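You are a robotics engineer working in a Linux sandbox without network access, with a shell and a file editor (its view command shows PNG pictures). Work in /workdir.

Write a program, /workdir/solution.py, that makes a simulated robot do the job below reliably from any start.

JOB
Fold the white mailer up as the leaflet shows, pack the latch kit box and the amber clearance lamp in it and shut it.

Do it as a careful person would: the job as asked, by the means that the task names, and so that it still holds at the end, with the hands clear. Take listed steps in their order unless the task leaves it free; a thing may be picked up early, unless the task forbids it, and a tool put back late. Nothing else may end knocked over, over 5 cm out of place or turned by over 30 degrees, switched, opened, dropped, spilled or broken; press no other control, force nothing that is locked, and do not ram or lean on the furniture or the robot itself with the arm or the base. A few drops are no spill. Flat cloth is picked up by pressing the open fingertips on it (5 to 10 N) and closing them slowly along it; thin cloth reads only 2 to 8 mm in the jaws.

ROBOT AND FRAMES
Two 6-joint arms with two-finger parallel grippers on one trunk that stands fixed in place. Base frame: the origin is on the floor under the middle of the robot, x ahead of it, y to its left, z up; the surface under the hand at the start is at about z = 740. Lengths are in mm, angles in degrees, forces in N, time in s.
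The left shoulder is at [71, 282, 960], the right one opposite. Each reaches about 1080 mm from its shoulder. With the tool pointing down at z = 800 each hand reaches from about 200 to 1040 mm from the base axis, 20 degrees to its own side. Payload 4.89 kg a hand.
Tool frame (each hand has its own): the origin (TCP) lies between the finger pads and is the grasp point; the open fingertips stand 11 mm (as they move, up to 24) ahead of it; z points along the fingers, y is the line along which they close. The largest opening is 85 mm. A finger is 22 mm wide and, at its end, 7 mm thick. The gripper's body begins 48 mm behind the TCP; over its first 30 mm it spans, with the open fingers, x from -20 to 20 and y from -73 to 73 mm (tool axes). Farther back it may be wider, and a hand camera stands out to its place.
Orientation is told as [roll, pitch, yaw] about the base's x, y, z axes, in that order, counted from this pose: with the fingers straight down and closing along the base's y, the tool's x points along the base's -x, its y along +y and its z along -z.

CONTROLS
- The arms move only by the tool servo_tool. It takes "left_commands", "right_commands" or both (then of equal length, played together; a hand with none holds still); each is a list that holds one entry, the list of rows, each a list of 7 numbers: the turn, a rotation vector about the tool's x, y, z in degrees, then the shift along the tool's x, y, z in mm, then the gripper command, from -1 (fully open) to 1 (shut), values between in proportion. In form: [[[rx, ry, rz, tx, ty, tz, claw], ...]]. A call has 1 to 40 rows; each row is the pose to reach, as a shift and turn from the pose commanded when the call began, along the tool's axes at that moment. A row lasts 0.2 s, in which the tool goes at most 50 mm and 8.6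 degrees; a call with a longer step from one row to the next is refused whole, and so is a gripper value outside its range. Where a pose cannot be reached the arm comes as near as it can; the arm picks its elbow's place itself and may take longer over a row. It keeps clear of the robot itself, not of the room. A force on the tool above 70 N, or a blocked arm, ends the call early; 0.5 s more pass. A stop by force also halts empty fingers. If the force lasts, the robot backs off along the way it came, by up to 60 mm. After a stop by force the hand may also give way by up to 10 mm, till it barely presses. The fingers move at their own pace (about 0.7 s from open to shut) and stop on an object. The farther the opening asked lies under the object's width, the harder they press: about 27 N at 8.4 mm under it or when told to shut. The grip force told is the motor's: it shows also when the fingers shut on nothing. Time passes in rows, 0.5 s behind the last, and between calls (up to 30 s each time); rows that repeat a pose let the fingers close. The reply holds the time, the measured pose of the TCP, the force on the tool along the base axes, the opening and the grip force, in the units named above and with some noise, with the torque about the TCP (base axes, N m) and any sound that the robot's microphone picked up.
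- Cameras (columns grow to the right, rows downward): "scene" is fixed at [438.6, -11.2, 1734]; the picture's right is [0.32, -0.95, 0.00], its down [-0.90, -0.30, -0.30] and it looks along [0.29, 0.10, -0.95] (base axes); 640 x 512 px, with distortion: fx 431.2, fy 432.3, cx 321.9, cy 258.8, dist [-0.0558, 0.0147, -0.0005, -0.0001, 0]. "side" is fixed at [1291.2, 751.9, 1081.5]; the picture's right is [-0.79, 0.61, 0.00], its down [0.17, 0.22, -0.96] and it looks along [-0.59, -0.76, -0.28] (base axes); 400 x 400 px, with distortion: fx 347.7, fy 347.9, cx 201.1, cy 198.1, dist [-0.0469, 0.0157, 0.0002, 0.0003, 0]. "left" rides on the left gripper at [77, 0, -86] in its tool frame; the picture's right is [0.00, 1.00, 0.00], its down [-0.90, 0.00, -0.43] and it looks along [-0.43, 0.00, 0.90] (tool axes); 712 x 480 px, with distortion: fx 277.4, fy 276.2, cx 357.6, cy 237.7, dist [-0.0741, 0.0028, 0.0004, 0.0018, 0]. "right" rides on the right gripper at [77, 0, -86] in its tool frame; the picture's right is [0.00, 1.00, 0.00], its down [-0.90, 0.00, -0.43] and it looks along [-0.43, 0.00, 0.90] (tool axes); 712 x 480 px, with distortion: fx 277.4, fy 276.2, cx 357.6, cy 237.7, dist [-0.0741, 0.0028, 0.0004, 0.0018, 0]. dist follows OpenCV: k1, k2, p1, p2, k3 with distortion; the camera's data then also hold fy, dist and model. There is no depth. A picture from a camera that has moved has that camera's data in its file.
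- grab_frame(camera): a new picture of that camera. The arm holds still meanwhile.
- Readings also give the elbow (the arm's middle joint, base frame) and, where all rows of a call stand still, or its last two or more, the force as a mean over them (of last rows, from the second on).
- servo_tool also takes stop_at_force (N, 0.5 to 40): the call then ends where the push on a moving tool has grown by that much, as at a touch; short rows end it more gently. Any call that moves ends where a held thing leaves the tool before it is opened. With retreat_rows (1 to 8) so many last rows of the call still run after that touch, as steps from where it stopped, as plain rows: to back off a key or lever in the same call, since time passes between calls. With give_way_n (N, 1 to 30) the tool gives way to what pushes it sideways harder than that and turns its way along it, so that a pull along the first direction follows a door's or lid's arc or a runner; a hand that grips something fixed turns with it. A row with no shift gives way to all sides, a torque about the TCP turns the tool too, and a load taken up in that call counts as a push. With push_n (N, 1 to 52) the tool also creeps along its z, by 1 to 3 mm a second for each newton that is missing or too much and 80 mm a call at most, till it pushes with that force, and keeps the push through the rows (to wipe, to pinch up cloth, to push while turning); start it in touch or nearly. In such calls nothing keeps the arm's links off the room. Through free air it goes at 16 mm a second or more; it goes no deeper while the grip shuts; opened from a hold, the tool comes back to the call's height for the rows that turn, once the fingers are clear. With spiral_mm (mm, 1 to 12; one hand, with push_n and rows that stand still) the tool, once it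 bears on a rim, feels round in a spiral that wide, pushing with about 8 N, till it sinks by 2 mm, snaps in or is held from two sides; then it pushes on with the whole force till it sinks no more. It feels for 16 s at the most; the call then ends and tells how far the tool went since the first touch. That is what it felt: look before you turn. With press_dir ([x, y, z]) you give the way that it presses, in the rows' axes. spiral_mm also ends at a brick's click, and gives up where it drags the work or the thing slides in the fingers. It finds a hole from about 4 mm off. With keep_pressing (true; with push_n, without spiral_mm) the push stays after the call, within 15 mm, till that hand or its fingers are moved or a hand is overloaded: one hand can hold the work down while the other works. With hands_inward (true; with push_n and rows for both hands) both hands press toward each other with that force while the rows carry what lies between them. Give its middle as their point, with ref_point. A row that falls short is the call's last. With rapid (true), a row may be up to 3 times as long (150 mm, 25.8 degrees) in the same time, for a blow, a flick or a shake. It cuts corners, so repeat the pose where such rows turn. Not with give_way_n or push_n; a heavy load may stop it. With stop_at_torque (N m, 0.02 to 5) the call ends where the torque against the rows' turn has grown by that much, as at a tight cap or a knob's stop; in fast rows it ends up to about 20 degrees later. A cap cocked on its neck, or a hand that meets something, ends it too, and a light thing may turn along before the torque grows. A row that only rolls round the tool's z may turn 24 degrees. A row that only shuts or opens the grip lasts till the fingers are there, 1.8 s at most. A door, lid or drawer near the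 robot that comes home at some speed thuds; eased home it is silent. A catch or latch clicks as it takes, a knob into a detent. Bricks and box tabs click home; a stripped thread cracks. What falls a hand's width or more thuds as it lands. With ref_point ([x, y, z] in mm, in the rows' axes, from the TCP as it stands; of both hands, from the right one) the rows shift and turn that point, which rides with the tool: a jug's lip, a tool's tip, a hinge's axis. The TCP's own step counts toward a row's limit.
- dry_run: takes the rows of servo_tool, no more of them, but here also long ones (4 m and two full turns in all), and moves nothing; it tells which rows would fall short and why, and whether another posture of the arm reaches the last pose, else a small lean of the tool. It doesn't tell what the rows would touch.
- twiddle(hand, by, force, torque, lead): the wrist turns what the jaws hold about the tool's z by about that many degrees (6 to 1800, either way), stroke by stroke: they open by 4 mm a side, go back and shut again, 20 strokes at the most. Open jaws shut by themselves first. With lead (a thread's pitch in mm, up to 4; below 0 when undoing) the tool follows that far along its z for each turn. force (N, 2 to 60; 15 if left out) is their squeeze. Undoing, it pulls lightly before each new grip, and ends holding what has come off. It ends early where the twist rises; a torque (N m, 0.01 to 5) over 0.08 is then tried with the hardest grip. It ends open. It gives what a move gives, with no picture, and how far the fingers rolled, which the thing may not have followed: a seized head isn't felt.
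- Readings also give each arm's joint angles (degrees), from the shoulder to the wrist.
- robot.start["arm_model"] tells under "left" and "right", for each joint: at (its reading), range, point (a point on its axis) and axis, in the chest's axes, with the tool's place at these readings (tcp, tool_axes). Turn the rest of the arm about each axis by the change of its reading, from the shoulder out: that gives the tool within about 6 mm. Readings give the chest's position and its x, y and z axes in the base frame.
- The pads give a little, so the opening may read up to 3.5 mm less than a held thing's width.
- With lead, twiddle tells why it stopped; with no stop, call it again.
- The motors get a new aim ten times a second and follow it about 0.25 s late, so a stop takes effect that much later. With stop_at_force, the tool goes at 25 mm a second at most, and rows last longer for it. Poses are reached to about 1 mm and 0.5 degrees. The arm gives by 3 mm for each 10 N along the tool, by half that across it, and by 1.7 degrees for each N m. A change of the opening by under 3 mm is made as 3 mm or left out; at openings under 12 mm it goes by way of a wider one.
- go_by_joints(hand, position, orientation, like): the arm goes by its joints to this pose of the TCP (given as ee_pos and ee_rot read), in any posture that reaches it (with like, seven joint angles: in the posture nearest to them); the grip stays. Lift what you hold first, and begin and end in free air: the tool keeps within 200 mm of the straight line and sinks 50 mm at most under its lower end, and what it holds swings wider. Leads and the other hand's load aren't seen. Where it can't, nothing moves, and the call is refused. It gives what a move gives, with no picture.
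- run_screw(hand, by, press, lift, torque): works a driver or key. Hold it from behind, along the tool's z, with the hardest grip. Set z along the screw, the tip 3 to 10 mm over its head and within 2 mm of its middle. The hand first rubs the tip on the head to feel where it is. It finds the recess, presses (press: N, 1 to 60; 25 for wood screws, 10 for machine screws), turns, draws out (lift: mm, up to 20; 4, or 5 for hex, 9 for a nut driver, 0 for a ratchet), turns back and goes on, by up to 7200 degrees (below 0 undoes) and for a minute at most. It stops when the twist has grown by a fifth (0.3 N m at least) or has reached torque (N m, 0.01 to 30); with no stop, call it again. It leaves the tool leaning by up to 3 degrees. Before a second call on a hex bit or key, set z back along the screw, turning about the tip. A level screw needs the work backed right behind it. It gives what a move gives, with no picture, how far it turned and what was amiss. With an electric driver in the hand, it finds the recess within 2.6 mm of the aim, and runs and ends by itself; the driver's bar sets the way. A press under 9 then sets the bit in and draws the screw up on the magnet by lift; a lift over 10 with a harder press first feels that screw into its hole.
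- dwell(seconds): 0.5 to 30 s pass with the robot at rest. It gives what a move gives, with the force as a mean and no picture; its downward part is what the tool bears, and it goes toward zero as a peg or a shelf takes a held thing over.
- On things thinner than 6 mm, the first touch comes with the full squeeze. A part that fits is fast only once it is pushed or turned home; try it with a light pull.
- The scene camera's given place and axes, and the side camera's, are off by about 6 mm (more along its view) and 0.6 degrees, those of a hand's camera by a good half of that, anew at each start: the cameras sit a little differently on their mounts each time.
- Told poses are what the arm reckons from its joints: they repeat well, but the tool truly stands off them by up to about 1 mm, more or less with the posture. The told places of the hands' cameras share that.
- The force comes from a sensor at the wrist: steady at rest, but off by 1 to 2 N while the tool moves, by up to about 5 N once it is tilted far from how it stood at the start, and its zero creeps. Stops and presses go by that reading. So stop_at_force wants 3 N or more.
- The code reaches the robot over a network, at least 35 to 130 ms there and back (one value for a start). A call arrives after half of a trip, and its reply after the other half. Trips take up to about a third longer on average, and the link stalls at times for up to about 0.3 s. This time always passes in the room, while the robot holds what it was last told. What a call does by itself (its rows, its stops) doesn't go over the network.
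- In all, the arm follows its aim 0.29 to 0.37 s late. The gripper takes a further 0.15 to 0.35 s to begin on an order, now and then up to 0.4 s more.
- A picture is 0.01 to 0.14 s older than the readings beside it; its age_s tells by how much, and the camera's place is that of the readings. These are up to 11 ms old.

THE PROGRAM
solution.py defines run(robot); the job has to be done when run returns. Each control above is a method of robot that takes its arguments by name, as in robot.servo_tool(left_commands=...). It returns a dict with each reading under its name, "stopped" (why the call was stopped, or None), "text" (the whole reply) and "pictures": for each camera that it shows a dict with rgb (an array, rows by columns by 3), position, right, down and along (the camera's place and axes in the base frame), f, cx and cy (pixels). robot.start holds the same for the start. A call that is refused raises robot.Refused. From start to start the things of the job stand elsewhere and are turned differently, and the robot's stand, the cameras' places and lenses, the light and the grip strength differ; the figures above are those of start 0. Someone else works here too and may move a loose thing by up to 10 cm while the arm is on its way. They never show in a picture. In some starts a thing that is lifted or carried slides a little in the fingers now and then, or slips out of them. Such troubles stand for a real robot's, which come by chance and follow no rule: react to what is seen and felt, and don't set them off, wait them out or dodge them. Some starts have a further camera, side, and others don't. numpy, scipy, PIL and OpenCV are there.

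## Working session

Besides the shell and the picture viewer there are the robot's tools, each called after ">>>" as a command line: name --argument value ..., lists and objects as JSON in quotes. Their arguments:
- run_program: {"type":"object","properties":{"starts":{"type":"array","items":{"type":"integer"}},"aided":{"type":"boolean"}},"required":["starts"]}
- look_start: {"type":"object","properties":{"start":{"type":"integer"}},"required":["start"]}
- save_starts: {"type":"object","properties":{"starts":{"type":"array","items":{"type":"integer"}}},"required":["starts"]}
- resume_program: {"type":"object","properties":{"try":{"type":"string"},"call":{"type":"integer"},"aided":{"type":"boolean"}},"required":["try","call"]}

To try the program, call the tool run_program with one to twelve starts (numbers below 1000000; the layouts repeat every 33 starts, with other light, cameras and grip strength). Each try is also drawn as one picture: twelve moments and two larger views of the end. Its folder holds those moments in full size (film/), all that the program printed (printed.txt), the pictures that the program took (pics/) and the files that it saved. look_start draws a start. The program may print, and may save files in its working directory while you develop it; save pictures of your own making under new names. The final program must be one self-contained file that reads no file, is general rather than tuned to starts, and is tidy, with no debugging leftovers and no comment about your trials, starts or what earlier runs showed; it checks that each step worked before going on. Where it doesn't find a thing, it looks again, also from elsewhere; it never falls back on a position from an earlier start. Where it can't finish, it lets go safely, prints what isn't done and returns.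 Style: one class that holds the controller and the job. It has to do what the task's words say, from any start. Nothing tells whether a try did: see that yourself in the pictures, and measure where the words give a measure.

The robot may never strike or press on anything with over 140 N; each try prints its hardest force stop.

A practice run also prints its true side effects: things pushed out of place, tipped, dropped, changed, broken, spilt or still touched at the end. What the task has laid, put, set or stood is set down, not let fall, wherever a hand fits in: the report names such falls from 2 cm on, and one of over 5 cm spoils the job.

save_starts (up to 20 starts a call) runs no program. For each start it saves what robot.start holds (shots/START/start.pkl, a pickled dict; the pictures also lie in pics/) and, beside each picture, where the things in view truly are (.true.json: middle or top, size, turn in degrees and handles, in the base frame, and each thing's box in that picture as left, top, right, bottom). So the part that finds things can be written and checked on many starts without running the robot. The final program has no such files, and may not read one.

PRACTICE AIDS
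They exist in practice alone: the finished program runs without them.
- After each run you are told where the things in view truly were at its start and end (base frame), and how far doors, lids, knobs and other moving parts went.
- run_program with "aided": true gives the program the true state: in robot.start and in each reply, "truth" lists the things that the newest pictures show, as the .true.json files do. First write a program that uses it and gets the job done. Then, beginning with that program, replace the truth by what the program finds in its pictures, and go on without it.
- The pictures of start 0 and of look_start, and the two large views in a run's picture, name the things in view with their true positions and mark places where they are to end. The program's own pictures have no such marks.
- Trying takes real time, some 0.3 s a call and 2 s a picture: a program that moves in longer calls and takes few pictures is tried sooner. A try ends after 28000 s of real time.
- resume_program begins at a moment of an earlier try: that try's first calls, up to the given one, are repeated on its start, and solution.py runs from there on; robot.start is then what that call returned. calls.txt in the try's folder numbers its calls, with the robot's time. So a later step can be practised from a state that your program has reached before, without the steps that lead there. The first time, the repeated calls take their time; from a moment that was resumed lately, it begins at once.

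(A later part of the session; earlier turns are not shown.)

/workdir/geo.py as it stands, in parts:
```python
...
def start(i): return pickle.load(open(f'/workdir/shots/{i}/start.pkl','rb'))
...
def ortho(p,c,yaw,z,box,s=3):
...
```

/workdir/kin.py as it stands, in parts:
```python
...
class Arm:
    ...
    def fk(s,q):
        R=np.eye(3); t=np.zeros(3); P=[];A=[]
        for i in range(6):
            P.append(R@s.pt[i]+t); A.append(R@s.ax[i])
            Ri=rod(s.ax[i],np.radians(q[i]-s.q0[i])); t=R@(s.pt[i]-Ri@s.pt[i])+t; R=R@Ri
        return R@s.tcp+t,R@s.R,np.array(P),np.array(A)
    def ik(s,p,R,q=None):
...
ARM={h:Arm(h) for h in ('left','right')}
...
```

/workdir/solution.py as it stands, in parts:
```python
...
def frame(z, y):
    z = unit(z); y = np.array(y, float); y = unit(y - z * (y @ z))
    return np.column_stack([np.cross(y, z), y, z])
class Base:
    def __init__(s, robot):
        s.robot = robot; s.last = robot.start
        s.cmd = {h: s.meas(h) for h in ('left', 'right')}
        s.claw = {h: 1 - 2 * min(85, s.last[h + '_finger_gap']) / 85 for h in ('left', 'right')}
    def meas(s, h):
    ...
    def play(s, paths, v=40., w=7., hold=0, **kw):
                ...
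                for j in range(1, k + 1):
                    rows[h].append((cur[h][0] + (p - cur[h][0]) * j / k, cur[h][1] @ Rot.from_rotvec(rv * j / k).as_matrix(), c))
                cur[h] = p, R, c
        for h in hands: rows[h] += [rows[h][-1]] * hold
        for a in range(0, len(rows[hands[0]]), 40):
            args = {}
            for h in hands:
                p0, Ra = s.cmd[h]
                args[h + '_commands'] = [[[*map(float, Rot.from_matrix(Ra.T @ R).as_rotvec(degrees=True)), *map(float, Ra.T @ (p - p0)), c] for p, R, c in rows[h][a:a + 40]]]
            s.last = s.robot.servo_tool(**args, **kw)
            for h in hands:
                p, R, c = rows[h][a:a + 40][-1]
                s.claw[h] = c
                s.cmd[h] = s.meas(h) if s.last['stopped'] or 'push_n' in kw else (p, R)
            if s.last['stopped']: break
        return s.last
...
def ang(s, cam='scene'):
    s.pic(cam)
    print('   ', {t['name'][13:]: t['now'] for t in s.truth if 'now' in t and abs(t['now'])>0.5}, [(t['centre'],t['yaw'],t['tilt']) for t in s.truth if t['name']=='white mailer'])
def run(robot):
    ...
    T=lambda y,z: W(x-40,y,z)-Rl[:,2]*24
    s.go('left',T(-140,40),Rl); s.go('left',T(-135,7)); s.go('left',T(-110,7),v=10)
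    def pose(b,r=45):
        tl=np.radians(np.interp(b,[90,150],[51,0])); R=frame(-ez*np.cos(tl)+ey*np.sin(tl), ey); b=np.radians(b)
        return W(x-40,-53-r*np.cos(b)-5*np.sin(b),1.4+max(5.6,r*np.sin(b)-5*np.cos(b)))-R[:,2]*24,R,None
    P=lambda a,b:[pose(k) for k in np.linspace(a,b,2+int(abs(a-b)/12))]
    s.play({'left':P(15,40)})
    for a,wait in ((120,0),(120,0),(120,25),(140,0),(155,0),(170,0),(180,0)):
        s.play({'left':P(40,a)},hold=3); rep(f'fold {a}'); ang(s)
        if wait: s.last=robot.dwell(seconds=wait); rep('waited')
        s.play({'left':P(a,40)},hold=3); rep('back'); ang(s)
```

View /workdir/v/a.png

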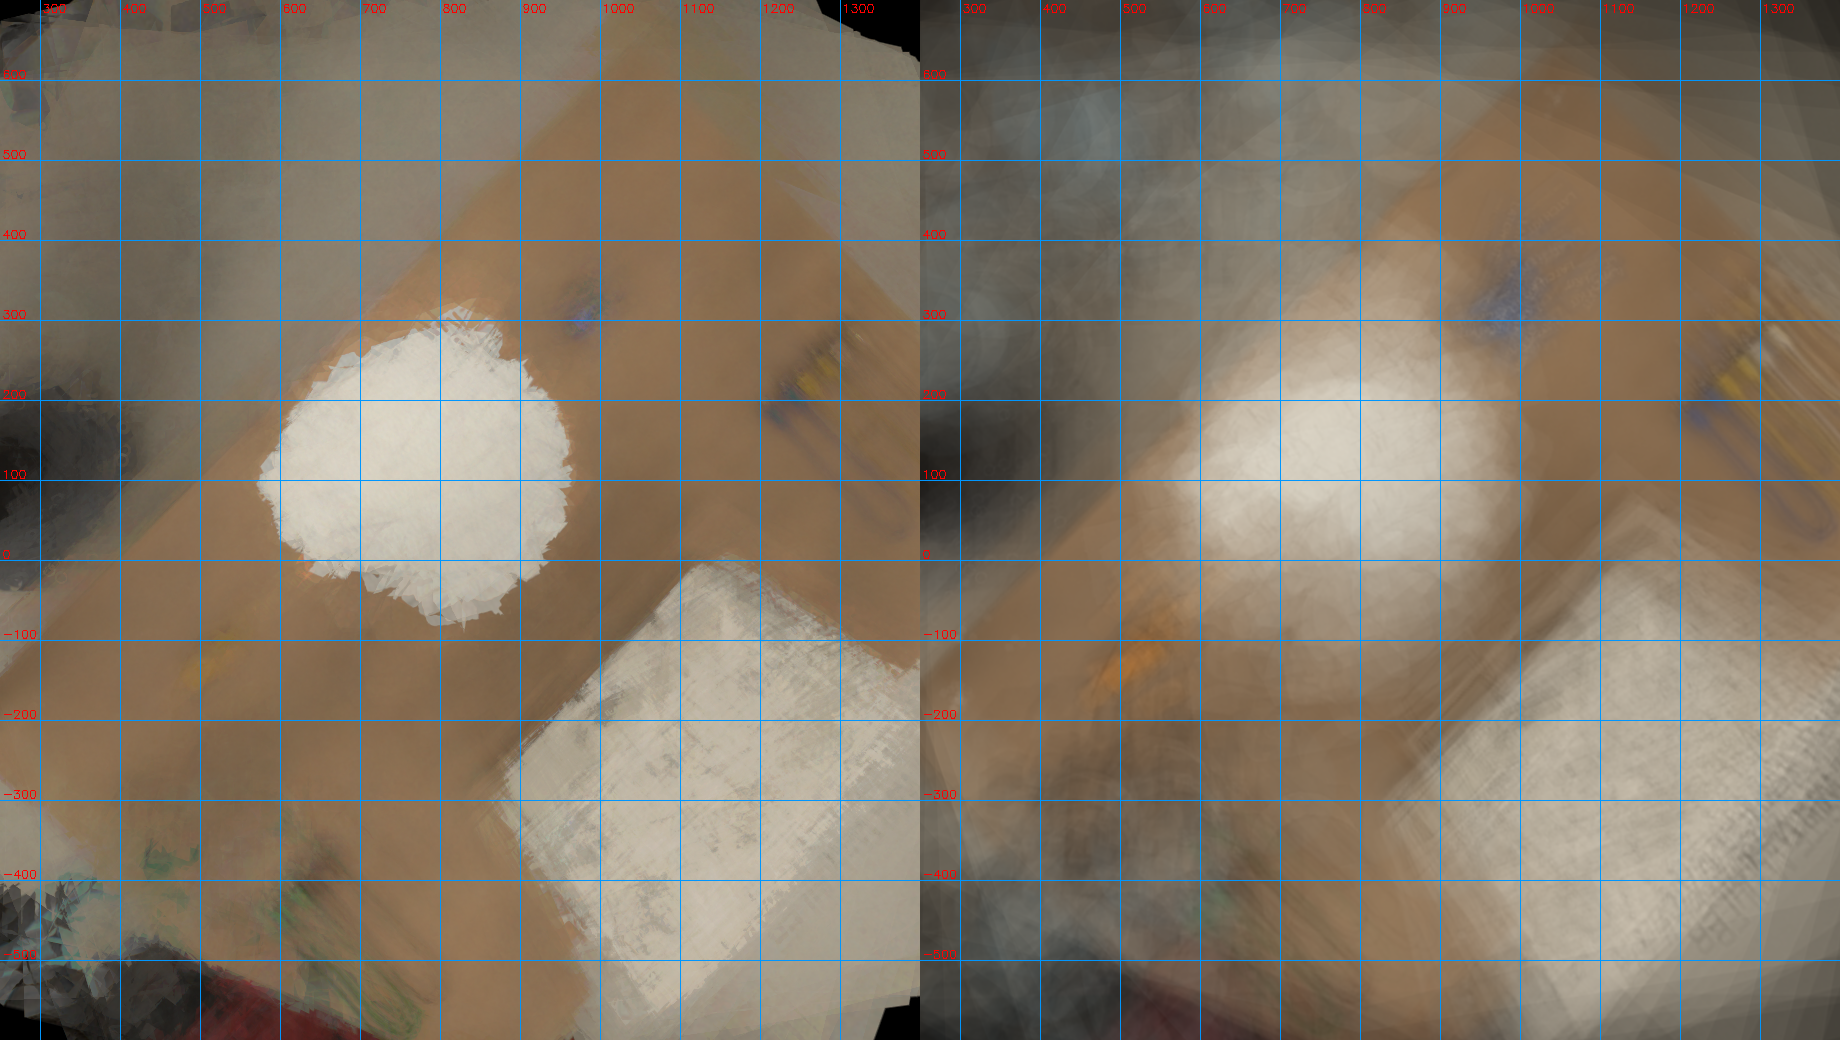

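```bash
cd /workdir; python3 -c "
from geo import *
np.set_printoptions(precision=0,suppress=True)
out=[]
for i in range(33):
    p=start(i)['pictures']['scene']
    # frame: u along bench edge (45deg), v into bench
    box=(-500,500,-420,420)
    im=ortho(p,(700,0),45,740,box,1)
    lab=cv2.cvtColor(cv2.GaussianBlur(im,(0,0),2),cv2.COLOR_BGR2LAB).astype(float)
    f=im.astype(float); f=cv2.GaussianBlur(f,(0,0),2); sat=(f[...,2]-f[...,0])/(f[...,2]+1)
    m=sat>0.33
    e=[];
    for u in (-200,0,200,400):
        col=m[:,u+500-20:u+500+20].mean(1)>0.5; e.append(420-np.argmax(col))
    l=[]
    for u in (-50,100,250):
        col=m[:,u+500-10:u+500+10].mean(1)>0.5; k=np.where(col[:820])[0]; l.append(420-k.max())
    out.append(e+l); print(i,e,l) if 0 else None
print(np.array(out).T)
"
```

```text
[[ 207  211  265  205  275  219  216  216  216  227  210  267  263  211
   214  217  250  205  264  205  420  221  208  207  254  228  270  209
   203  301  212  215  213]
 [ 208  211  265  203  274  221  218  218  214  225  209  266  259  212
   213  219  248  211  264  204  412  219  209 -153  256  227  271 -176
   205  308  213  215  213]
 [ 208  210  263  201  272  222  218  219  213  174  209  264  257  211
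   213  220  247  209  265  204  231 -176  209  205  256 -173 -120  209
  -192  308 -166 -163 -186]
 [ 210  211  264  201  272  216  218  221  212  212  205  264  255  212
   214  222  246  212  266  204  232  215  210  205  257  221  271  209
   208  311  215  211  215]
 [-311 -328 -272 -311 -229  -75 -352 -314 -301 -346 -297 -269 -264 -316
  -297 -299 -399 -303 -267 -306 -308 -300 -399 -323 -300 -310 -277 -322
  -333 -269 -293 -309 -301]
 [-322 -314 -260 -336 -235 -303 -313 -303 -316 -315 -309 -262 -258 -304
  -293 -295 -262 -320 -267 -316 -299 -299 -303 -327 -279 -319 -250 -309
  -316 -209 -298 -310 -294]
 [-332 -300 -250 -361 -242 -309 -300 -292 -332 -284 -320 -257 -252 -293
  -289 -292 -258 -335 -266 -325 -302 -298 -301 -330 -260 -328 -259 -297
  -299 -201 -303 -311 -288]]
```

```bash
cd /workdir; cat > core.py <<'E'
import numpy as np
import cv2
from scipy.spatial.transform import Rotation as Rot
np.set_printoptions(precision=1, suppress=True, linewidth=200)

HANDS = ('left', 'right')
HAND = {-1: 'left', 1: 'right'}
DOWN = np.diag([-1., 1., -1.])
X, Y, Z = np.eye(3)


def vec(*v):
    return np.array(v, float)


def unit(v):
    return np.asarray(v, float) / np.linalg.norm(v)


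def rot(axis, deg):
    return Rot.from_rotvec(unit(axis) * np.radians(deg)).as_matrix()


def sin(deg):
    return np.sin(np.radians(deg))


def cos(deg):
    return np.cos(np.radians(deg))


def aim(wrist, camera):
    """Tool axes with the wrist lying towards `wrist` and the camera towards `camera`."""
    z = -unit(wrist)
    x = unit(np.asarray(camera, float) - z * np.dot(camera, z))
    return np.column_stack([x, np.cross(z, x), z])


def ahead(gap):
    """How far the fingertips stand ahead of the TCP at this opening."""
    return np.sqrt(57.5 ** 2 - (gap / 2 - 5.5) ** 2) - 33.2


def mirror(side, tip, R):
    """A pose on the right side of the mailer, carried over to the given side."""
    S = np.diag([side, 1., 1.])
    return S @ np.asarray(tip, float), S @ R @ np.diag([1., side, 1.])


class Base:
    def __init__(self, robot):
        self.robot = robot
        self.last = robot.start
        self.cmd = {h: self.measured(h) for h in HANDS}
        self.gap = {h: min(85., self.last[h + '_finger_gap']) for h in HANDS}
        self.origin, self.axes = vec(0, 0, 740), np.eye(3)

    def measured(self, hand):
        R = Rot.from_euler('xyz', self.last[hand + '_ee_rot'], degrees=True).as_matrix()
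        return np.array(self.last[hand + '_ee_pos'], float), R @ DOWN

    def local(self, hand, pose=None):
        """Fingertip and tool axes in the mailer's frame, as commanded unless a pose is given."""
        p, R = pose or self.cmd[hand]
        return self.axes.T @ (p + R[:, 2] * ahead(self.gap[hand]) - self.origin), self.axes.T @ R

    def tip(self, hand):
        return self.local(hand, self.measured(hand))[0]

    def force(self, hand):
        return self.axes.T @ np.array(self.last[hand + '_force'], float)

    def play(self, paths, step=40., turn=7., hold=0, **options):
        """Runs the hands through equally long lists of (fingertip, axes, opening), in the mailer's frame."""
        now = {h: self.local(h) + (self.gap[h],) for h in paths}
        rows = {h: [] for h in paths}
        for targets in zip(*paths.values()):
            legs, n = {}, 1
            for h, target in zip(paths, targets):
                p, R, gap = (old if new is None else new for old, new in zip(now[h], (*target, None, None)))
                p0, R0, gap0 = now[h]
                swing = Rot.from_matrix(R0.T @ R).as_rotvec()
                angle = np.linalg.norm(swing)
                n = max(n, np.linalg.norm(p - p0) / step, (np.linalg.norm(p - p0) + 25 * angle) / 45, np.degrees(angle) / turn)
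                legs[h] = p0, p - p0, R0, swing, gap0, gap - gap0
                now[h] = np.asarray(p, float), R, gap
            n = int(np.ceil(n - 1e-6))
            for h, (p0, shift, R0, swing, gap0, change) in legs.items():
                for k in np.arange(1, n + 1) / n:
                    R = self.axes @ R0 @ Rot.from_rotvec(swing * k).as_matrix()
                    gap = gap0 + change * k
                    rows[h].append((self.origin + self.axes @ (p0 + shift * k) - R[:, 2] * ahead(gap), R, gap))
        for h in rows:
            rows[h] += rows[h][-1:] * hold
        for first in range(0, max(map(len, rows.values())), 40):
            commands = {}
            for h in rows:
                p0, R0 = self.cmd[h]
                commands[h + '_commands'] = [[
                    [*Rot.from_matrix(R0.T @ R).as_rotvec(degrees=True).tolist(), *(R0.T @ (p - p0)).tolist(),
                     float(np.clip(1 - gap / 42.5, -1, 1))] for p, R, gap in rows[h][first:first + 40]]]
            self.last = self.robot.servo_tool(**commands, **options)
            for h in rows:
                p, R, self.gap[h] = rows[h][first:first + 40][-1]
                self.cmd[h] = self.measured(h) if self.last['stopped'] else (p, R)
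            if self.last['stopped'] or 'reach' in self.last['text']:
                print('!!', self.last['stopped'], [l for l in self.last['text'].split('\n') if 'reach' in l])
                break
        self.note()

    def note(self):
        for l in self.last['text'].split('\n'):
            if 'sound' in l or 'click' in l or 'thud' in l: print('  **', l)

    def move(self, hand, *path, **options):
        self.play({hand: list(path)}, **options)

    def go(self, hand, tip=None, R=None, gap=None, **options):
        self.move(hand, (tip, R, gap), **options)

    def shift(self, hand, by, **options):
        self.go(hand, self.local(hand)[0] + by, **options)

    def press(self, hand, newtons, way=-Z, first=2.):
        """Leans on what lies just ahead with about this force; gives the force reached."""
        self.shift(hand, 0 * way, hold=2)
        zero, push, depth = self.force(hand), 0., first
        for _ in range(8):
            self.shift(hand, way * depth, step=2., hold=2)
            push = (zero - self.force(hand)) @ way
            if push > 0.85 * newtons:
                break
            depth = 2. if push < 2 else min(5., (newtons - push) / 4.5)
        return push

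    # ---- development only
    def pic(self, cam):
        r = self.robot.grab_frame(camera=cam)
        self.truth = {t['name'].replace('white mailer ', ''): t for t in r.get('truth', [])}
        return r['pictures'][cam]

    def ang(self, *cams, tag=''):
        T = {}
        for cam in cams or ('scene',):
            self.pic(cam); T.update(self.truth)
        self.truth = T
        m = T.get('white mailer')
        short = lambda n: ''.join(w[0] for w in n.split()[:-1]).upper() + n.split()[-1]
        print('  ', tag, ' '.join(f"{short(n)}={t['now']:.0f}" for n, t in sorted(T.items()) if abs(t.get('now', 0)) > 1),
              m and (self.axes.T @ (np.array(m['centre']) - self.origin), m['yaw'], m['tilt']))

    def rep(self, tag, *hands):
        print(tag, *[f"{h[0]} {self.tip(h)} F{self.force(h)} g{self.last[h + '_finger_gap']:.1f}" for h in hands or HANDS], f"#{self.robot._n}")

    def set_frame(self, x, y, yaw):
        self.origin, self.axes = vec(x, y, 740), rot(Z, yaw)
E
cat > model.py <<'E'
import numpy as np, cv2
from core import *
from kin import ARM
T=1.4
def sym(pts): return pts+[(-x,y) for x,y in pts[::-1]]
PAN={'base':(None,None,None,sym([(93.4,-54),(93.4,54)])),
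 'front':('base',(0,-54),(-1,0),sym([(90,-117.5),(90,-54)])),
 'back':('base',(0,54),(1,0),sym([(90,54),(90,117)])),
 'lid':('back',(0,117),(1,0),sym([(83,117),(83,221.5)])),
 'flap':('lid',(0,221.5),(1,0),sym([(78,221.5),(78,262),(72,274),(60,280)]))}
for s,n in ((1,'r'),(-1,'l')):
    for k,par,px,pts in (('fe','front',90,[(90,-115),(117,-114),(140.5,-100),(140.5,-58),(90,-58)]),('be','back',90,[(90,115),(117,114),(140.5,100),(140.5,58),(90,58)]),
        ('out','base',93.4,[(93.4,-56),(156.3,-56),(156.3,56),(93.4,56)]),('top',n+'out',156.3,[(156.3,-52),(163.2,-52),(163.2,52),(156.3,52)]),
        ('in',n+'top',163.2,[(163.2,-52),(225,-48.5),(228.5,-39),(228.5,39),(225,48.5),(163.2,52)]),('wing','lid',82,[(82,120),(100,124),(118,137),(138,164),(138,197),(82,216)])):
        PAN[n+k]=(par,(s*px,0),(0,-s),[(s*x,y) for x,y in pts])
def poses(ang):
    P={}
    for n,(par,pv,ax,_) in PAN.items():
        if par is None: P[n]=(np.eye(3),vec(0,0,T)); continue
        R,t=P[par]; Q=rot((*ax,0),ang.get(n,0)); pv=vec(*pv,0); P[n]=(R@Q,t+R@(pv-Q@pv))
    return P
def box(lo,hi,d=3.5):
    g=[np.linspace(a,b,max(2,int((b-a)/d)+1)) for a,b in zip(lo,hi)]; G=np.stack(np.meshgrid(*g),-1).reshape(-1,3)
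    return G[((G==lo)|(G==hi)).any(1)]
def bar(a,b,r,x):
    a=vec(*a);b=vec(*b);L=np.linalg.norm(b-a);u=(b-a)/L;n=vec(-u[1],u[0]); B=box((-x,-r*.7,-r),(x,L+r*.7,r))
    return np.c_[B[:,0],a+B[:,1:2]*u+B[:,2:3]*n]
_c={}
def grip(gap):
    """points in tool axes, origin at fingertip centre"""
    gap=round(gap)
    if gap in _c: return _c[gap]
    g=gap/2; a=ahead(gap); th=np.radians(46*(1-gap/85))
    drv=(30.6+31.5*np.cos(th)+6.1*np.sin(th),-83.5+31.5*np.sin(th)-6.1*np.cos(th)-a)
    pad=np.vstack([box((-11,g,-37.5),(11,g+6.5,0)),box((-11,g+6.5,-38),(11,g+12.5,-6.5))])
    link=np.vstack([bar((g+7,-44),(g+26,-48),6,14),bar((g+26,-48),drv,6,14),bar(drv,(30.6,-83.5-a),6,10),bar((g+7,-44),(12.7,-77-a),6,20)])
    m=vec(1,-1,1)
    cyl=np.array([(38*cos(t),38*sin(t),z-a) for t in range(0,360,10) for z in range(-290,-97,6)])
    body=np.vstack([box((-20,-40,-100-a),(20,40,-66-a),5),cyl])
    cam=np.vstack([box((-13,-16,-24),(13,16,0))@rot(Y,-25.5).T+vec(77,0,-86-a),np.array([(x,y,-122+(x-38)*.45-a+dz) for x in range(38,76,4) for y in(-7,7) for dz in (-5,5)])])
    _c[gap]={'pad':np.vstack([pad,pad*m]),'link':np.vstack([link,link*m]),'body':body,'cam':cam}
    return _c[gap]
def pdist(poly,Q):
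    poly=np.array(poly,float); A=poly; B=np.roll(poly,-1,0); E=B-A
    D=Q[:,None,:2]-A; t=np.clip((D*E).sum(-1)/(E*E).sum(-1),0,1); d=np.linalg.norm(D-t[...,None]*E,axis=-1).min(1)
    cr=E[:,0]*D[...,1]-E[:,1]*D[...,0]; d[(cr>=0).all(1)|(cr<=0).all(1)]=0
    return np.hypot(d,np.maximum(np.abs(Q[:,2])-T,0))
def clear(tip,R,gap,ang,lim=10):
    out={}; P=poses(ang)
    for part,G in grip(gap).items():
        W=G@R.T+tip
        if W[:,2].min()<lim: out[part,'table']=W[:,2].min()
        for n,(Rp,t) in P.items():
            Q=(W-t)@Rp; Q=Q[np.abs(Q[:,2])<lim+T]
            if len(Q):
                d=pdist(PAN[n][3],Q).min()
                if d<lim: out[part,n]=d
    return out
def world(tip,R,gap,c=(680,20),yaw=-95):
    M=rot(Z,yaw); R=M@R; return vec(*c,740)+M@tip-R[:,2]*ahead(gap),R
def segd(a,b,c,d):
    s=np.linspace(0,1,14)[:,None]; return np.linalg.norm((a+(b-a)*s)[:,None]-(c+(d-c)*s),axis=-1).min()
def caps(h,q):
    p,R,P,A=ARM[h].fk(q); w=p-R[:,2]*242; ax=A[1]*(1 if h=='left' else -1)
    return [(P[1],P[2]-ax*131,58),(P[2],P[3],48),(P[3]+ax*45,P[4],48),(P[4]-unit(w-P[4])*45,w,48),(w-R[:,2]*45,p-R[:,2]*120,44)]
def check(name,h,path,other=None,cs=((710,-10),(634,66)),lim=8,yaw=-95):
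    """path: list of (tip,R,gap,ang)"""
    worst={}
    for i,(tip,R,gap,ang) in enumerate(path):
        for k,d in clear(np.array(tip,float),R,gap,ang,lim).items():
            if d<worst.get(k,(99,))[0]: worst[k]=(d,i)
    print(name,' '.join(f'{a}-{b}:{d:.0f}@{i}' for (a,b),(d,i) in worst.items()))
    for c in cs:
        q=None;Q=[];E=[];D=[999,999]
        if other: qo,eo=ARM[HANDS[h=='left']].ik(*world(*other[:3],c,yaw)); Go=np.vstack(list(grip(other[2]).values()))[::5]@other[1].T+other[0]
        for tip,R,gap,ang in path:
            q,e=ARM[h].ik(*world(np.array(tip,float),R,gap,c,yaw),q); Q.append(q);E.append(e)
            if other:
                D[0]=min(D[0],min(segd(a,b,c_,d)-r-r2 for a,b,r in caps(h,q) for c_,d,r2 in caps(HANDS[h=='left'],qo)))
                from scipy.spatial import cKDTree
                D[1]=min(D[1],cKDTree(Go).query(np.vstack(list(grip(gap).values()))[::5]@R.T+tip)[0].min())
        Q=np.array(Q); low=min(min(a[2],b[2])-r-740 for q in Q for a,b,r in caps(h,q)[1:4])
        print('    ',c,f'err {max(E):.0f} q',Q.min(0).round(),Q.max(0).round(),f'low {low:.0f}',(f'arms {D[0]:.0f} grippers {D[1]:.0f} othererr {eo:.0f}' if other else ''))
E
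cat > exp.py <<'E'
def run(robot):
    s = Base(robot)
    s.set_frame(728, 112, -115.3)
    V = aim(Z, -Y)
    s.play({'left': [(vec(0,0,80), V, 85)], 'right': [(vec(330,0,220), V, 0)]})
    s.go('left', vec(0,0,5)); print(s.press('left', 10)); s.rep('drag')
    p, R = s.local('left')
    goal = s.axes.T @ vec(700-728, 50-112, 0)
    s.go('left', goal + vec(0,0,p[2]), rot(Z, 20.3) @ R, step=8, turn=2, hold=2); s.rep('dragged')
    s.shift('left', Z*60)
    s.set_frame(700, 50, -95); s.ang()
    H = aim((-sin(35),0,cos(35)), -Y)
    s.go('left', vec(-30,170,60), H, 0); s.go('left', vec(-30,170,9)); print(s.press('left', 30)); s.rep('held')
    s.move('right', (vec(160,180,60),), (vec(148,180,2),)); s.press('right', 3); z0 = s.tip('right')[2]+0.3; s.rep('table', 'right')
    s.go('right', vec(148,180,z0), hold=1); print(s.press('right', 7, -X)); s.rep('edge', 'right')
    x0 = s.local('right')[0][0]
    s.move('right', *[(vec(x0-0.06*a-56*(1-cos(a)), 180, z0+56*sin(a)),) for a in range(4,49,4)], hold=2); s.rep('arc', 'right'); s.ang()
    s.shift('right', X*30); s.ang()
    def pose(b, r=42):
        t = np.interp(b, [90,150], [51,0]); R = aim((sin(t),0,cos(t)), -Y)
        return vec(82+r*cos(b)+5*sin(b), 180, 1.4+max(5.6, r*sin(b)-5*cos(b))), R
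    P = lambda a,b: [pose(k) for k in np.linspace(a,b,2+int(abs(a-b)/12))]
    s.move('right', (vec(165,180,30), pose(15)[1]), (vec(160,180,7),)); s.move('right', *P(10,40), step=10)
    for a,wait in ((100,0),(120,0),(140,0),(140,25),(150,0),(160,0),(170,0),(180,0),(180,20)):
        s.move('right', *P(40,a), hold=3); s.rep(f'fold {a}', 'right'); s.ang()
        if wait: s.last=robot.dwell(seconds=wait); s.rep('waited', 'right')
        s.move('right', *P(a,40), hold=3); s.ang()
E
cat core.py exp.py > solution.py
```

```text
(no output)
```

>>> run_program --starts '[0]' --aided true

```text
start 0: the program ran to its end; ended at 192 s after 79 calls; force stops 0; side effects: ml box lid is still touched; picture: runs/009_start0/film.png
truly, at the start (base frame, mm): white mailer middle [728.0, 112.0, 741.0], turned -115.0 degrees; latch kit box middle [972.0, 298.0, 749.0], turned -121.0 degrees; white mailer inside top [732.0, 110.0, 743.0], turned -115.0 degrees; amber clearance lamp middle [506.0, -120.0, 749.0], turned -150.0 degrees; white mailer right inner wall middle [645.0, -63.0, 741.0], turned to 0.0 degrees (shut 90.0, open 0.0); white mailer left front ear middle [701.0, 251.0, 741.0], turned to -0.0 degrees (shut 90.0, open 0.0); white mailer right wall top middle [660.0, -32.0, 741.0], turned to 0.0 degrees (shut 90.0, open 0.0); white mailer right outer wall middle [675.0, -1.0, 741.0], turned to -0.0 degrees (shut 90.0, open 0.0); white mailer right front ear middle [604.0, 45.0, 741.0], turned to -0.0 degrees (shut 90.0, open 0.0); white mailer left wall top middle [797.0, 257.0, 741.0], turned to 0.0 degrees (shut 90.0, open 0.0); white mailer left inner wall middle [812.0, 287.0, 741.0], turned to 0.0 degrees (shut 90.0, open 0.0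); white mailer left outer wall middle [782.0, 225.0, 741.0], turned to -0.0 degrees (shut 90.0, open 0.0); white mailer front wall middle [651.0, 149.0, 741.0], turned to 0.0 degrees (shut 90.0, open 0.0); white mailer right back ear middle [756.0, -27.0, 741.0], turned to 0.0 degrees (shut 90.0, open 0.0); brown bullet plug middle [656.0, -372.0, 746.0], turned 45.0 degrees; brown bullet plug middle [634.0, -395.0, 746.0], turned 45.0 degrees
truly, at the end (base frame, mm): white mailer middle [707.0, 76.0, 742.0], turned -108.0 degrees; latch kit box middle [972.0, 298.0, 749.0], turned -121.0 degrees; white mailer inside top [711.0, 75.0, 743.0], turned -108.0 degrees; amber clearance lamp middle [506.0, -120.0, 749.0], turned -150.0 degrees; white mailer right lid wing middle [837.0, -76.0, 742.0], turned to 0.1 degrees (shut 90.0, open 0.0); white mailer left lid wing middle [901.0, 124.0, 742.0], turned to 0.3 degrees (shut 90.0, open 0.0); white mailer lid middle [869.0, 24.0, 741.0], turned to 0.1 degrees (shut 90.0, open 0.0); white mailer back wall middle [789.0, 50.0, 741.0], turned to -0.1 degrees (shut 90.0, open 0.0); white mailer left back ear middle [822.0, 159.0, 742.0], turned to 0.3 degrees (shut 90.0, open 0.0); white mailer tuck flap middle [945.0, 0.0, 742.0], turned to 0.1 degrees (shut 90.0, open 0.0); white mailer right back ear middle [753.0, -58.0, 742.0], turned to 0.3 degrees (shut 90.0, open 0.0); white mailer left outer wall middle [746.0, 195.0, 741.0], turned to 0.0 degrees (shut 90.0, open 0.0); white mailer left wall top middle [756.0, 228.0, 742.0], turned to -0.0 degrees (shut 90.0, open 0.0); white mailer right outer wall middle [669.0, -43.0, 742.0], turned to -0.0 degrees (shut 90.0, open 0.0); white mailer left inner wall middle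 [767.0, 261.0, 742.0], turned to 0.0 degrees (shut 90.0, open 0.0); white mailer right wall top middle [658.0, -76.0, 742.0], turned to -0.0 degrees (shut 90.0, open 0.0)
truly, parts that move: white mailer right inner wall turns from 90 (shut) to 0 (open) degrees: 0 at the start, 0 to 0 on the way, 0 at the end; white mailer left front ear turns from 90 (shut) to 0 (open) degrees: -0 at the start, -0 to -0 on the way, 0 at the end; white mailer right wall top turns from 90 (shut) to 0 (open) degrees: 0 at the start, 0 to 0 on the way, -0 at the end; white mailer right outer wall turns from 90 (shut) to 0 (open) degrees: -0 at the start, -0 to 0.1 on the way, -0 at the end; white mailer right front ear turns from 90 (shut) to 0 (open) degrees: -0 at the start, -0 to -0 on the way, 0 at the end; white mailer left wall top turns from 90 (shut) to 0 (open) degrees: 0 at the start, 0 to 0 on the way, -0 at the end; white mailer left inner wall turns from 90 (shut) to 0 (open) degrees: 0 at the start, 0 to 0 on the way, 0 at the end; white mailer left outer wall turns from 90 (shut) to 0 (open) degrees: -0 at the start, -0 to -0 on the way, 0 at the end
10.200000000000001
drag l [-0.1  0.1  2.7] F[ 0.3 -3.9 10.8] g85.7 r [330.   -0.6 220.4] F[ 0.7 -0.2  0.1] g0.0 #10
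dragged l [66.2  2.3  2.3] F[-3.8  0.1  9.1] g86.0 r [329.9  -0.5 220.3] F[0.3 0.  0.4] g0.0 #11
     (array([-26.4,   3.7,   1. ]), -108.0, 0)
25.700000000000003
held l [-30.2 170.3   3.8] F[ 0.6 -7.9 23.1] g0.0 r [245.1 -92.9 220.9] F[0.4 0.  0.5] g0.0 #23
table r [147.6 179.4   2. ] F[ 1.6 -0.8  4.9] g0.0 #26
0.2166700881678808
edge r [131.3 180.2   2.5] F[1.1 0.5 0.7] g0.0 #36
arc r [110.1 179.6  43.7] F[0.2 0.2 0.1] g0.0 #37
     (array([-26.5,   4.7,   2. ]), -108.0, 0)
     (array([-26.5,   4.7,   2. ]), -108.0, 0)
fold 100 r [ 78.7 179.4  43.7] F[ 0.3 -0.6  1.7] g0.0 #43
     (array([-26.5,   4.7,   2. ]), -108.0, 0)
     (array([-26.5,   4.7,   2. ]), -108.0, 0)
fold 120 r [ 64.5 180.1  40.4] F[ 0.6 -0.1  2. ] g0.0 #47
     (array([-26.5,   4.7,   2. ]), -108.0, 0)
     (array([-26.5,   4.7,   2. ]), -108.0, 0)
fold 140 r [ 52.7 179.7  32.2] F[1.  0.2 0.3] g0.0 #51
     (array([-26.5,   4.7,   2. ]), -108.0, 0)
     (array([-26.5,   4.7,   2. ]), -108.0, 0)
fold 140 r [ 51.9 179.7  32.2] F[0.4 0.  0.7] g0.0 #55
     (array([-26.5,   4.7,   2. ]), -108.0, 0)
waited r [ 51.9 179.8  32.2] F[0.6 0.1 0.7] g0.0 #57
     (array([-26.5,   4.7,   2. ]), -108.0, 0)
fold 150 r [ 47.3 179.6  26.2] F[0.6 0.7 0.6] g0.0 #60
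     (array([-26.5,   4.7,   2. ]), -108.0, 0)
     (array([-26.5,   4.7,   2. ]), -108.0, 0)
fold 160 r [ 43.3 179.7  19.8] F[0.2 0.8 0.6] g0.0 #64
     (array([-26.5,   4.7,   2. ]), -108.0, 0)
     (array([-26.5,   4.7,   2. ]), -108.0, 0)
fold 170 r [ 40.8 179.6  13.5] F[-0.2 -0.1  0.4] g0.0 #68
     (array([-26.5,   4.7,   2. ]), -108.0, 0)
     (array([-26.5,   4.7,   2. ]), -108.0, 0)
fold 180 r [ 39.  179.6   6.6] F[-0.1 -0.   0.2] g0.0 #72
     (array([-26.5,   4.7,   2. ]), -108.0, 0)
     (array([-26.5,   4.7,   2. ]), -108.0, 0)
fold 180 r [ 39.  180.    6.2] F[-0.1  0.1  0.3] g0.0 #76
     (array([-26.5,   4.7,   2. ]), -108.0, 0)
waited r [ 39.  180.    6.2] F[0.  0.  0.2] g0.0 #78
     (array([-26.5,   4.7,   2. ]), -108.0, 0)
```

```bash
cd /workdir; cat >> core.py <<'E'

    def true_frame(self, *cams):
        T = {}
        for cam in cams or ('scene',):
            self.pic(cam); T.update(self.truth)
        A, B = [(0, 0)], [T['white mailer']['centre'][:2]] if 'white mailer' in T else []
        if not B: A = []
        flat = lambda n: n in T and abs(T[n]['now']) < 2
        piv = {'front wall': (0, -53.9), 'back wall': (0, 53.9), 'left outer wall': (-93.4, 0), 'right outer wall': (93.4, 0)}
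        for sd, k in (('left', -1), ('right', 1)):
            if flat(sd + ' outer wall'): piv[sd + ' wall top'] = (k * 156.3, 0); piv[sd + ' inner wall'] = (k * 163.2, 0)
            if flat('front wall'): piv[sd + ' front ear'] = (k * 89.8, -86.2)
            if flat('back wall'):
                piv[sd + ' back ear'] = (k * 89.8, 86.3); piv['lid'] = (0, 116.9)
                if flat('lid'): piv[sd + ' lid wing'] = (k * 81.7, 168.1); piv['tuck flap'] = (0, 221.4)
        for n, p in piv.items():
            if n in T: A.append(p); B.append(T[n]['pivot'][:2])
        A, B = np.array(A) @ [1, 1j], np.array(B) @ [1, 1j]
        r = np.sum((B - B.mean()) * np.conj(A - A.mean())); r /= abs(r); c = B.mean() - r * A.mean()
        self.set_frame(c.real, c.imag, np.degrees(np.angle(r)))
        print('   frame', self.origin[:2], f'{np.degrees(np.angle(r)):.1f}', len(A))
E
python3 - <<'E'
t=open('/workdir/exp.py').read()
a=t.index("    s.play({'left': [(vec(0,0,80)"); b=t.index("    H = aim")
t=t[:a]+'''    T = {k: mirror(k, (150,0,7), aim((sin(15),0,cos(15)), -Y)) for k in (-1,1)}
    s.play({HAND[k]: [(T[k][0]+Z*80, T[k][1], 0), T[k]] for k in T})
    for h in HANDS: s.press(h, 8)
    start = {h: s.local(h) for h in HANDS}
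    goal = s.axes.T @ vec(700-728, 50-112, 0)
    s.play({h: [(goal*k + rot(Z, 20.3*k) @ p, rot(Z, 20.3*k) @ R) for k in np.linspace(0,1,16)] for h,(p,R) in start.items()}, hold=2); s.rep('dragged')
    s.play({h: [(s.local(h)[0]+Z*80,)] for h in HANDS})
    s.true_frame()
    s.go('right', vec(200,0,100), V)
'''+t[b:]
t=t.replace("(vec(148,180,2),)","(vec(148,180,1),)").replace("s.ang()\n        if wait","s.ang()\n        if wait").replace("s.rep(f'fold {a}', 'right'); s.ang()","s.ang(tag=f'fold {a} {s.force(\"right\")}')")
open('/workdir/exp.py','w').write(t)
E
cat core.py exp.py > solution.py
```

```text
(no output)
```

>>> run_program --starts '[0]' --aided true

```text
start 0: the program ran to its end; ended at 204 s after 85 calls; force stops 0; side effects: ml box lid is still touched; picture: runs/010_start0/film.png
truly, at the start (base frame, mm): white mailer middle [728.0, 112.0, 741.0], turned -115.0 degrees; latch kit box middle [972.0, 298.0, 749.0], turned -121.0 degrees; white mailer inside top [732.0, 110.0, 743.0], turned -115.0 degrees; amber clearance lamp middle [506.0, -120.0, 749.0], turned -150.0 degrees; white mailer right inner wall middle [645.0, -63.0, 741.0], turned to 0.0 degrees (shut 90.0, open 0.0); white mailer left front ear middle [701.0, 251.0, 741.0], turned to -0.0 degrees (shut 90.0, open 0.0); white mailer right wall top middle [660.0, -32.0, 741.0], turned to 0.0 degrees (shut 90.0, open 0.0); white mailer right outer wall middle [675.0, -1.0, 741.0], turned to -0.0 degrees (shut 90.0, open 0.0); white mailer right front ear middle [604.0, 45.0, 741.0], turned to -0.0 degrees (shut 90.0, open 0.0); white mailer left wall top middle [797.0, 257.0, 741.0], turned to 0.0 degrees (shut 90.0, open 0.0); white mailer left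 inner wall middle [812.0, 287.0, 741.0], turned to 0.0 degrees (shut 90.0, open 0.0); white mailer left outer wall middle [782.0, 225.0, 741.0], turned to -0.0 degrees (shut 90.0, open 0.0); white mailer front wall middle [651.0, 149.0, 741.0], turned to 0.0 degrees (shut 90.0, open 0.0); white mailer right back ear middle [756.0, -27.0, 741.0], turned to 0.0 degrees (shut 90.0, open 0.0); brown bullet plug middle [656.0, -372.0, 746.0], turned 45.0 degrees; brown bullet plug middle [634.0, -395.0, 746.0], turned 45.0 degrees
truly, at the end (base frame, mm): white mailer middle [708.0, 62.0, 742.0], turned -98.0 degrees; latch kit box middle [972.0, 298.0, 749.0], turned -121.0 degrees; white mailer inside top [712.0, 61.0, 743.0], turned -98.0 degrees; amber clearance lamp middle [506.0, -120.0, 749.0], turned -150.0 degrees; white mailer lid middle [876.0, 37.0, 741.0], turned to 0.0 degrees (shut 90.0, open 0.0); white mailer right lid wing middle [865.0, -38.0, 764.0], turned to 103.7 degrees (shut 90.0, open 0.0); white mailer left lid wing middle [891.0, 141.0, 742.0], turned to 0.3 degrees (shut 90.0, open 0.0); white mailer tuck flap middle [955.0, 26.0, 742.0], turned to 0.2 degrees (shut 90.0, open 0.0); white mailer back wall middle [793.0, 49.0, 741.0], turned to -0.1 degrees (shut 90.0, open 0.0); white mailer right back ear middle [775.0, -63.0, 742.0], turned to 0.1 degrees (shut 90.0, open 0.0); white mailer left back ear middle [808.0, 162.0, 742.0], turned to 0.2 degrees (shut 90.0, open 0.0); white mailer right outer wall middle [690.0, -62.0, 742.0], turned to -0.0 degrees (shut 90.0, open 0.0); white mailer right wall top middle [685.0, -96.0, 742.0], turned to -0.2 degrees (shut 90.0, open 0.0); white mailer left outer wall middle [726.0, 185.0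, 741.0], turned to 0.0 degrees (shut 90.0, open 0.0); white mailer right inner wall middle [680.0, -130.0, 742.0], turned to 0.2 degrees (shut 90.0, open 0.0); white mailer left wall top middle [731.0, 220.0, 742.0], turned to 0.4 degrees (shut 90.0, open 0.0)
truly, parts that move: white mailer right inner wall turns from 90 (shut) to 0 (open) degrees: 0 at the start, 0 to 0.3 on the way, 0.2 at the end; white mailer left front ear turns from 90 (shut) to 0 (open) degrees: -0 at the start, -0 to -0 on the way, 0 at the end; white mailer right wall top turns from 90 (shut) to 0 (open) degrees: 0 at the start, -0.3 to 0.3 on the way, -0.2 at the end; white mailer right outer wall turns from 90 (shut) to 0 (open) degrees: -0 at the start, -0 to -0 on the way, -0 at the end; white mailer right front ear turns from 90 (shut) to 0 (open) degrees: -0 at the start, -0 to -0 on the way, 0 at the end; white mailer left wall top turns from 90 (shut) to 0 (open) degrees: 0 at the start, 0 to 0.5 on the way, 0.4 at the end; white mailer left inner wall turns from 90 (shut) to 0 (open) degrees: 0 at the start, 0 to 0 on the way, -0 at the end; white mailer left outer wall turns from 90 (shut) to 0 (open) degrees: -0 at the start, -0 to -0 on the way, 0 at the end
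dragged l [-73.9 -50.6   3.1] F[-3.2  1.5  5.5] g0.0 r [207.3  52.3   2.9] F[-1.5 -2.2  8. ] g0.0 #17
   frame [706.6  61.5] -98.3 13
26.400000000000002
held l [-30.1 170.    3.9] F[-0.1 -7.9 24.1] g0.0 r [200.   -0.9 101. ] F[0.5 0.4 0.7] g0.0 #30
table r [147.3 179.7  -0.4] F[-0.   0.8  3.6] g0.0 #34
6.552379871445142
edge r [141.  180.2   0.1] F[ 6.6 -1.4  1.2] g0.0 #42
arc r [119.2 180.4  42.9] F[ 3.9 -0.6  2.6] g0.0 #43
    RLwing=53 (array([-0.5,  0.3,  2. ]), -98.0, 0)
    RLwing=24 (array([-0.5,  0.3,  2. ]), -98.0, 0)
   fold 100 [ 1.4 -0.8  1.5] RLwing=98 (array([-0.5,  0.3,  2. ]), -98.0, 0)
    RLwing=51 (array([-0.5,  0.3,  2. ]), -98.0, 0)
   fold 120 [ 1.5 -0.5  2.2] RLwing=118 (array([-0.5,  0.3,  2. ]), -98.0, 0)
    RLwing=64 (array([-0.5,  0.3,  2. ]), -98.0, 0)
   fold 140 [1.6 1.2 1.2] RLwing=138 (array([-0.5,  0.3,  2. ]), -98.0, 0)
    RLwing=75 (array([-0.7,  1.3,  2. ]), -98.0, 0)
   fold 140 [1.5 1.  1. ] RLwing=138 (array([-0.7,  1.3,  2. ]), -98.0, 0)
waited r [ 52.3 179.8  32.8] F[1.3 0.7 1. ] g0.0 #63
    RLwing=82 (array([-0.7,  1.3,  2. ]), -98.0, 0)
   fold 150 [0.5 0.1 1.3] RLwing=147 (array([-0.7,  1.3,  2. ]), -98.0, 0)
    RLwing=86 (array([-0.7,  1.3,  2. ]), -98.0, 0)
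   fold 160 [ 0.4 -0.5  1.3] RLwing=157 (array([-0.7,  1.3,  2. ]), -98.0, 0)
    RLwing=90 (array([-0.7,  1.3,  2. ]), -98.0, 0)
   fold 170 [0.6 0.4 0.9] RLwing=166 (array([-0.7,  1.3,  2. ]), -98.0, 0)
    RLwing=95 (array([-0.7,  1.3,  2. ]), -98.0, 0)
   fold 180 [ 1.6 -0.4  3.1] RLwing=172 (array([-0.7,  1.3,  2. ]), -98.0, 0)
    RLwing=99 (array([-0.7,  1.3,  2. ]), -98.0, 0)
   fold 180 [ 1.4 -1.1  3.3] RLwing=172 (array([-0.7,  1.3,  2. ]), -98.0, 0)
waited r [ 40.  180.4   8.5] F[ 0.7 -0.9  3.1] g0.0 #84
    RLwing=104 (array([-0.7,  1.3,  2. ]), -98.0, 0)
```

```bash
cd /workdir; sed -n 42,50p runs/010_start0/calls.txt; cat > exp.py <<'E'
def run(robot):
    s = Base(robot); s.set_frame(706.6, 61.5, -98.3)
    def pose(b, r=42):
        t = np.interp(b, [90,150], [51,0]); R = aim((sin(t),0,cos(t)), -Y)
        return vec(82+r*cos(b)+5*sin(b), 180, 1.4+max(5.6, r*sin(b)-5*cos(b))), R
    P = lambda a,b: [pose(k) for k in np.linspace(a,b,2+int(abs(a-b)/12))]
    for wait in (0,5,10,15,30,60,120):
        s.move('right', *P(40,122), hold=3)
        for k in range(int(np.ceil(wait/30))): robot.dwell(seconds=min(30,wait))
        if wait in (0,120): s.ang()
        s.move('right', *P(122,40), hold=3); s.ang(tag=wait)
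    robot.dwell(seconds=30); robot.dwell(seconds=30); s.ang(tag='rest')
E
cat core.py exp.py > solution.py
```

```text
42 68.1 s servo_tool
43 68.2 s grab_frame
44 69.3 s servo_tool
45 69.4 s grab_frame
46 72.2 s servo_tool
47 74.4 s servo_tool
48 77.5 s servo_tool
49 77.6 s grab_frame
50 80.6 s servo_tool
```

>>> resume_program --try "010_start0" --call 48 --aided true

```text
start 0: the program ran to its end; ended at 438 s after 36 calls; force stops 0; side effects: ml box lid is still touched; picture: runs/011_start0/film.png
truly, at the start (base frame, mm): white mailer middle [728.0, 112.0, 741.0], turned -115.0 degrees; latch kit box middle [972.0, 298.0, 749.0], turned -121.0 degrees; white mailer inside top [732.0, 110.0, 743.0], turned -115.0 degrees; amber clearance lamp middle [506.0, -120.0, 749.0], turned -150.0 degrees; white mailer right inner wall middle [645.0, -63.0, 741.0], turned to 0.0 degrees (shut 90.0, open 0.0); white mailer left front ear middle [701.0, 251.0, 741.0], turned to -0.0 degrees (shut 90.0, open 0.0); white mailer right wall top middle [660.0, -32.0, 741.0], turned to 0.0 degrees (shut 90.0, open 0.0); white mailer right outer wall middle [675.0, -1.0, 741.0], turned to -0.0 degrees (shut 90.0, open 0.0); white mailer right front ear middle [604.0, 45.0, 741.0], turned to -0.0 degrees (shut 90.0, open 0.0); white mailer left wall top middle [797.0, 257.0, 741.0], turned to 0.0 degrees (shut 90.0, open 0.0); white mailer left inner wall middle [812.0, 287.0, 741.0], turned to 0.0 degrees (shut 90.0, open 0.0); white mailer left outer wall middle [782.0, 225.0, 741.0], turned to -0.0 degrees (shut 90.0, open 0.0); white mailer front wall middle [651.0, 149.0, 741.0], turned to 0.0 degrees (shut 90.0, open 0.0); white mailer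 right back ear middle [756.0, -27.0, 741.0], turned to 0.0 degrees (shut 90.0, open 0.0); brown bullet plug middle [656.0, -372.0, 746.0], turned 45.0 degrees; brown bullet plug middle [634.0, -395.0, 746.0], turned 45.0 degrees
truly, at the end (base frame, mm): white mailer middle [708.0, 62.0, 742.0], turned -98.0 degrees; latch kit box middle [972.0, 298.0, 749.0], turned -121.0 degrees; white mailer inside top [712.0, 61.0, 743.0], turned -98.0 degrees; amber clearance lamp middle [506.0, -120.0, 749.0], turned -150.0 degrees; white mailer lid middle [876.0, 38.0, 741.0], turned to 0.0 degrees (shut 90.0, open 0.0); white mailer right lid wing middle [863.0, -51.0, 763.0], turned to 70.9 degrees (shut 90.0, open 0.0); white mailer left lid wing middle [891.0, 142.0, 742.0], turned to 0.4 degrees (shut 90.0, open 0.0); white mailer tuck flap middle [955.0, 26.0, 742.0], turned to 0.2 degrees (shut 90.0, open 0.0); white mailer back wall middle [793.0, 50.0, 741.0], turned to -0.1 degrees (shut 90.0, open 0.0); white mailer right back ear middle [775.0, -63.0, 742.0], turned to 0.1 degrees (shut 90.0, open 0.0); white mailer left back ear middle [808.0, 162.0, 742.0], turned to 0.3 degrees (shut 90.0, open 0.0); white mailer right outer wall middle [690.0, -62.0, 742.0], turned to -0.0 degrees (shut 90.0, open 0.0); white mailer right wall top middle [685.0, -96.0, 742.0], turned to -0.2 degrees (shut 90.0, open 0.0); white mailer left outer wall middle [726.0, 186.0, 741.0], turned to 0.0 degrees (shut 90.0, open 0.0); white mailer right inner wall middle [680.0, -130.0, 741.0], turned to 0.2 degrees (shut 90.0, open 0.0); white mailer left wall top middle [731.0, 220.0, 742.0], turned to 0.3 degrees (shut 90.0, open 0.0)
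truly, parts that move: white mailer right inner wall turns from 90 (shut) to 0 (open) degrees: 0 at the start, 0 to 0.3 on the way, 0.2 at the end; white mailer left front ear turns from 90 (shut) to 0 (open) degrees: -0 at the start, -0 to -0 on the way, 0 at the end; white mailer right wall top turns from 90 (shut) to 0 (open) degrees: 0 at the start, -0.3 to 0.3 on the way, -0.2 at the end; white mailer right outer wall turns from 90 (shut) to 0 (open) degrees: -0 at the start, -0 to -0 on the way, -0 at the end; white mailer right front ear turns from 90 (shut) to 0 (open) degrees: -0 at the start, -0 to -0 on the way, 0 at the end; white mailer left wall top turns from 90 (shut) to 0 (open) degrees: 0 at the start, 0 to 0.5 on the way, 0.3 at the end; white mailer left inner wall turns from 90 (shut) to 0 (open) degrees: 0 at the start, 0 to 0 on the way, -0 at the end; white mailer left outer wall turns from 90 (shut) to 0 (open) degrees: -0 at the start, -0 to -0 on the way, 0 at the end
    RLwing=120 (array([-0.6,  0.3,  2. ]), -98.0, 0)
   0 RLwing=63 (array([-0.6,  0.3,  2. ]), -98.0, 0)
   5 RLwing=70 (array([-0.7,  1.3,  2. ]), -98.0, 0)
   10 RLwing=71 (array([-0.7,  1.3,  2. ]), -98.0, 0)
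   15 RLwing=71 (array([-0.7,  1.3,  2. ]), -98.0, 0)
   30 RLwing=71 (array([-0.7,  1.3,  2. ]), -98.0, 0)
   60 RLwing=71 (array([-0.7,  1.3,  2. ]), -98.0, 0)
    RLwing=120 (array([-0.7,  1.3,  2. ]), -98.0, 0)
   120 RLwing=71 (array([-0.7,  1.3,  2. ]), -98.0, 0)
   rest RLwing=71 (array([-0.7,  1.3,  2. ]), -98.0, 0)
```

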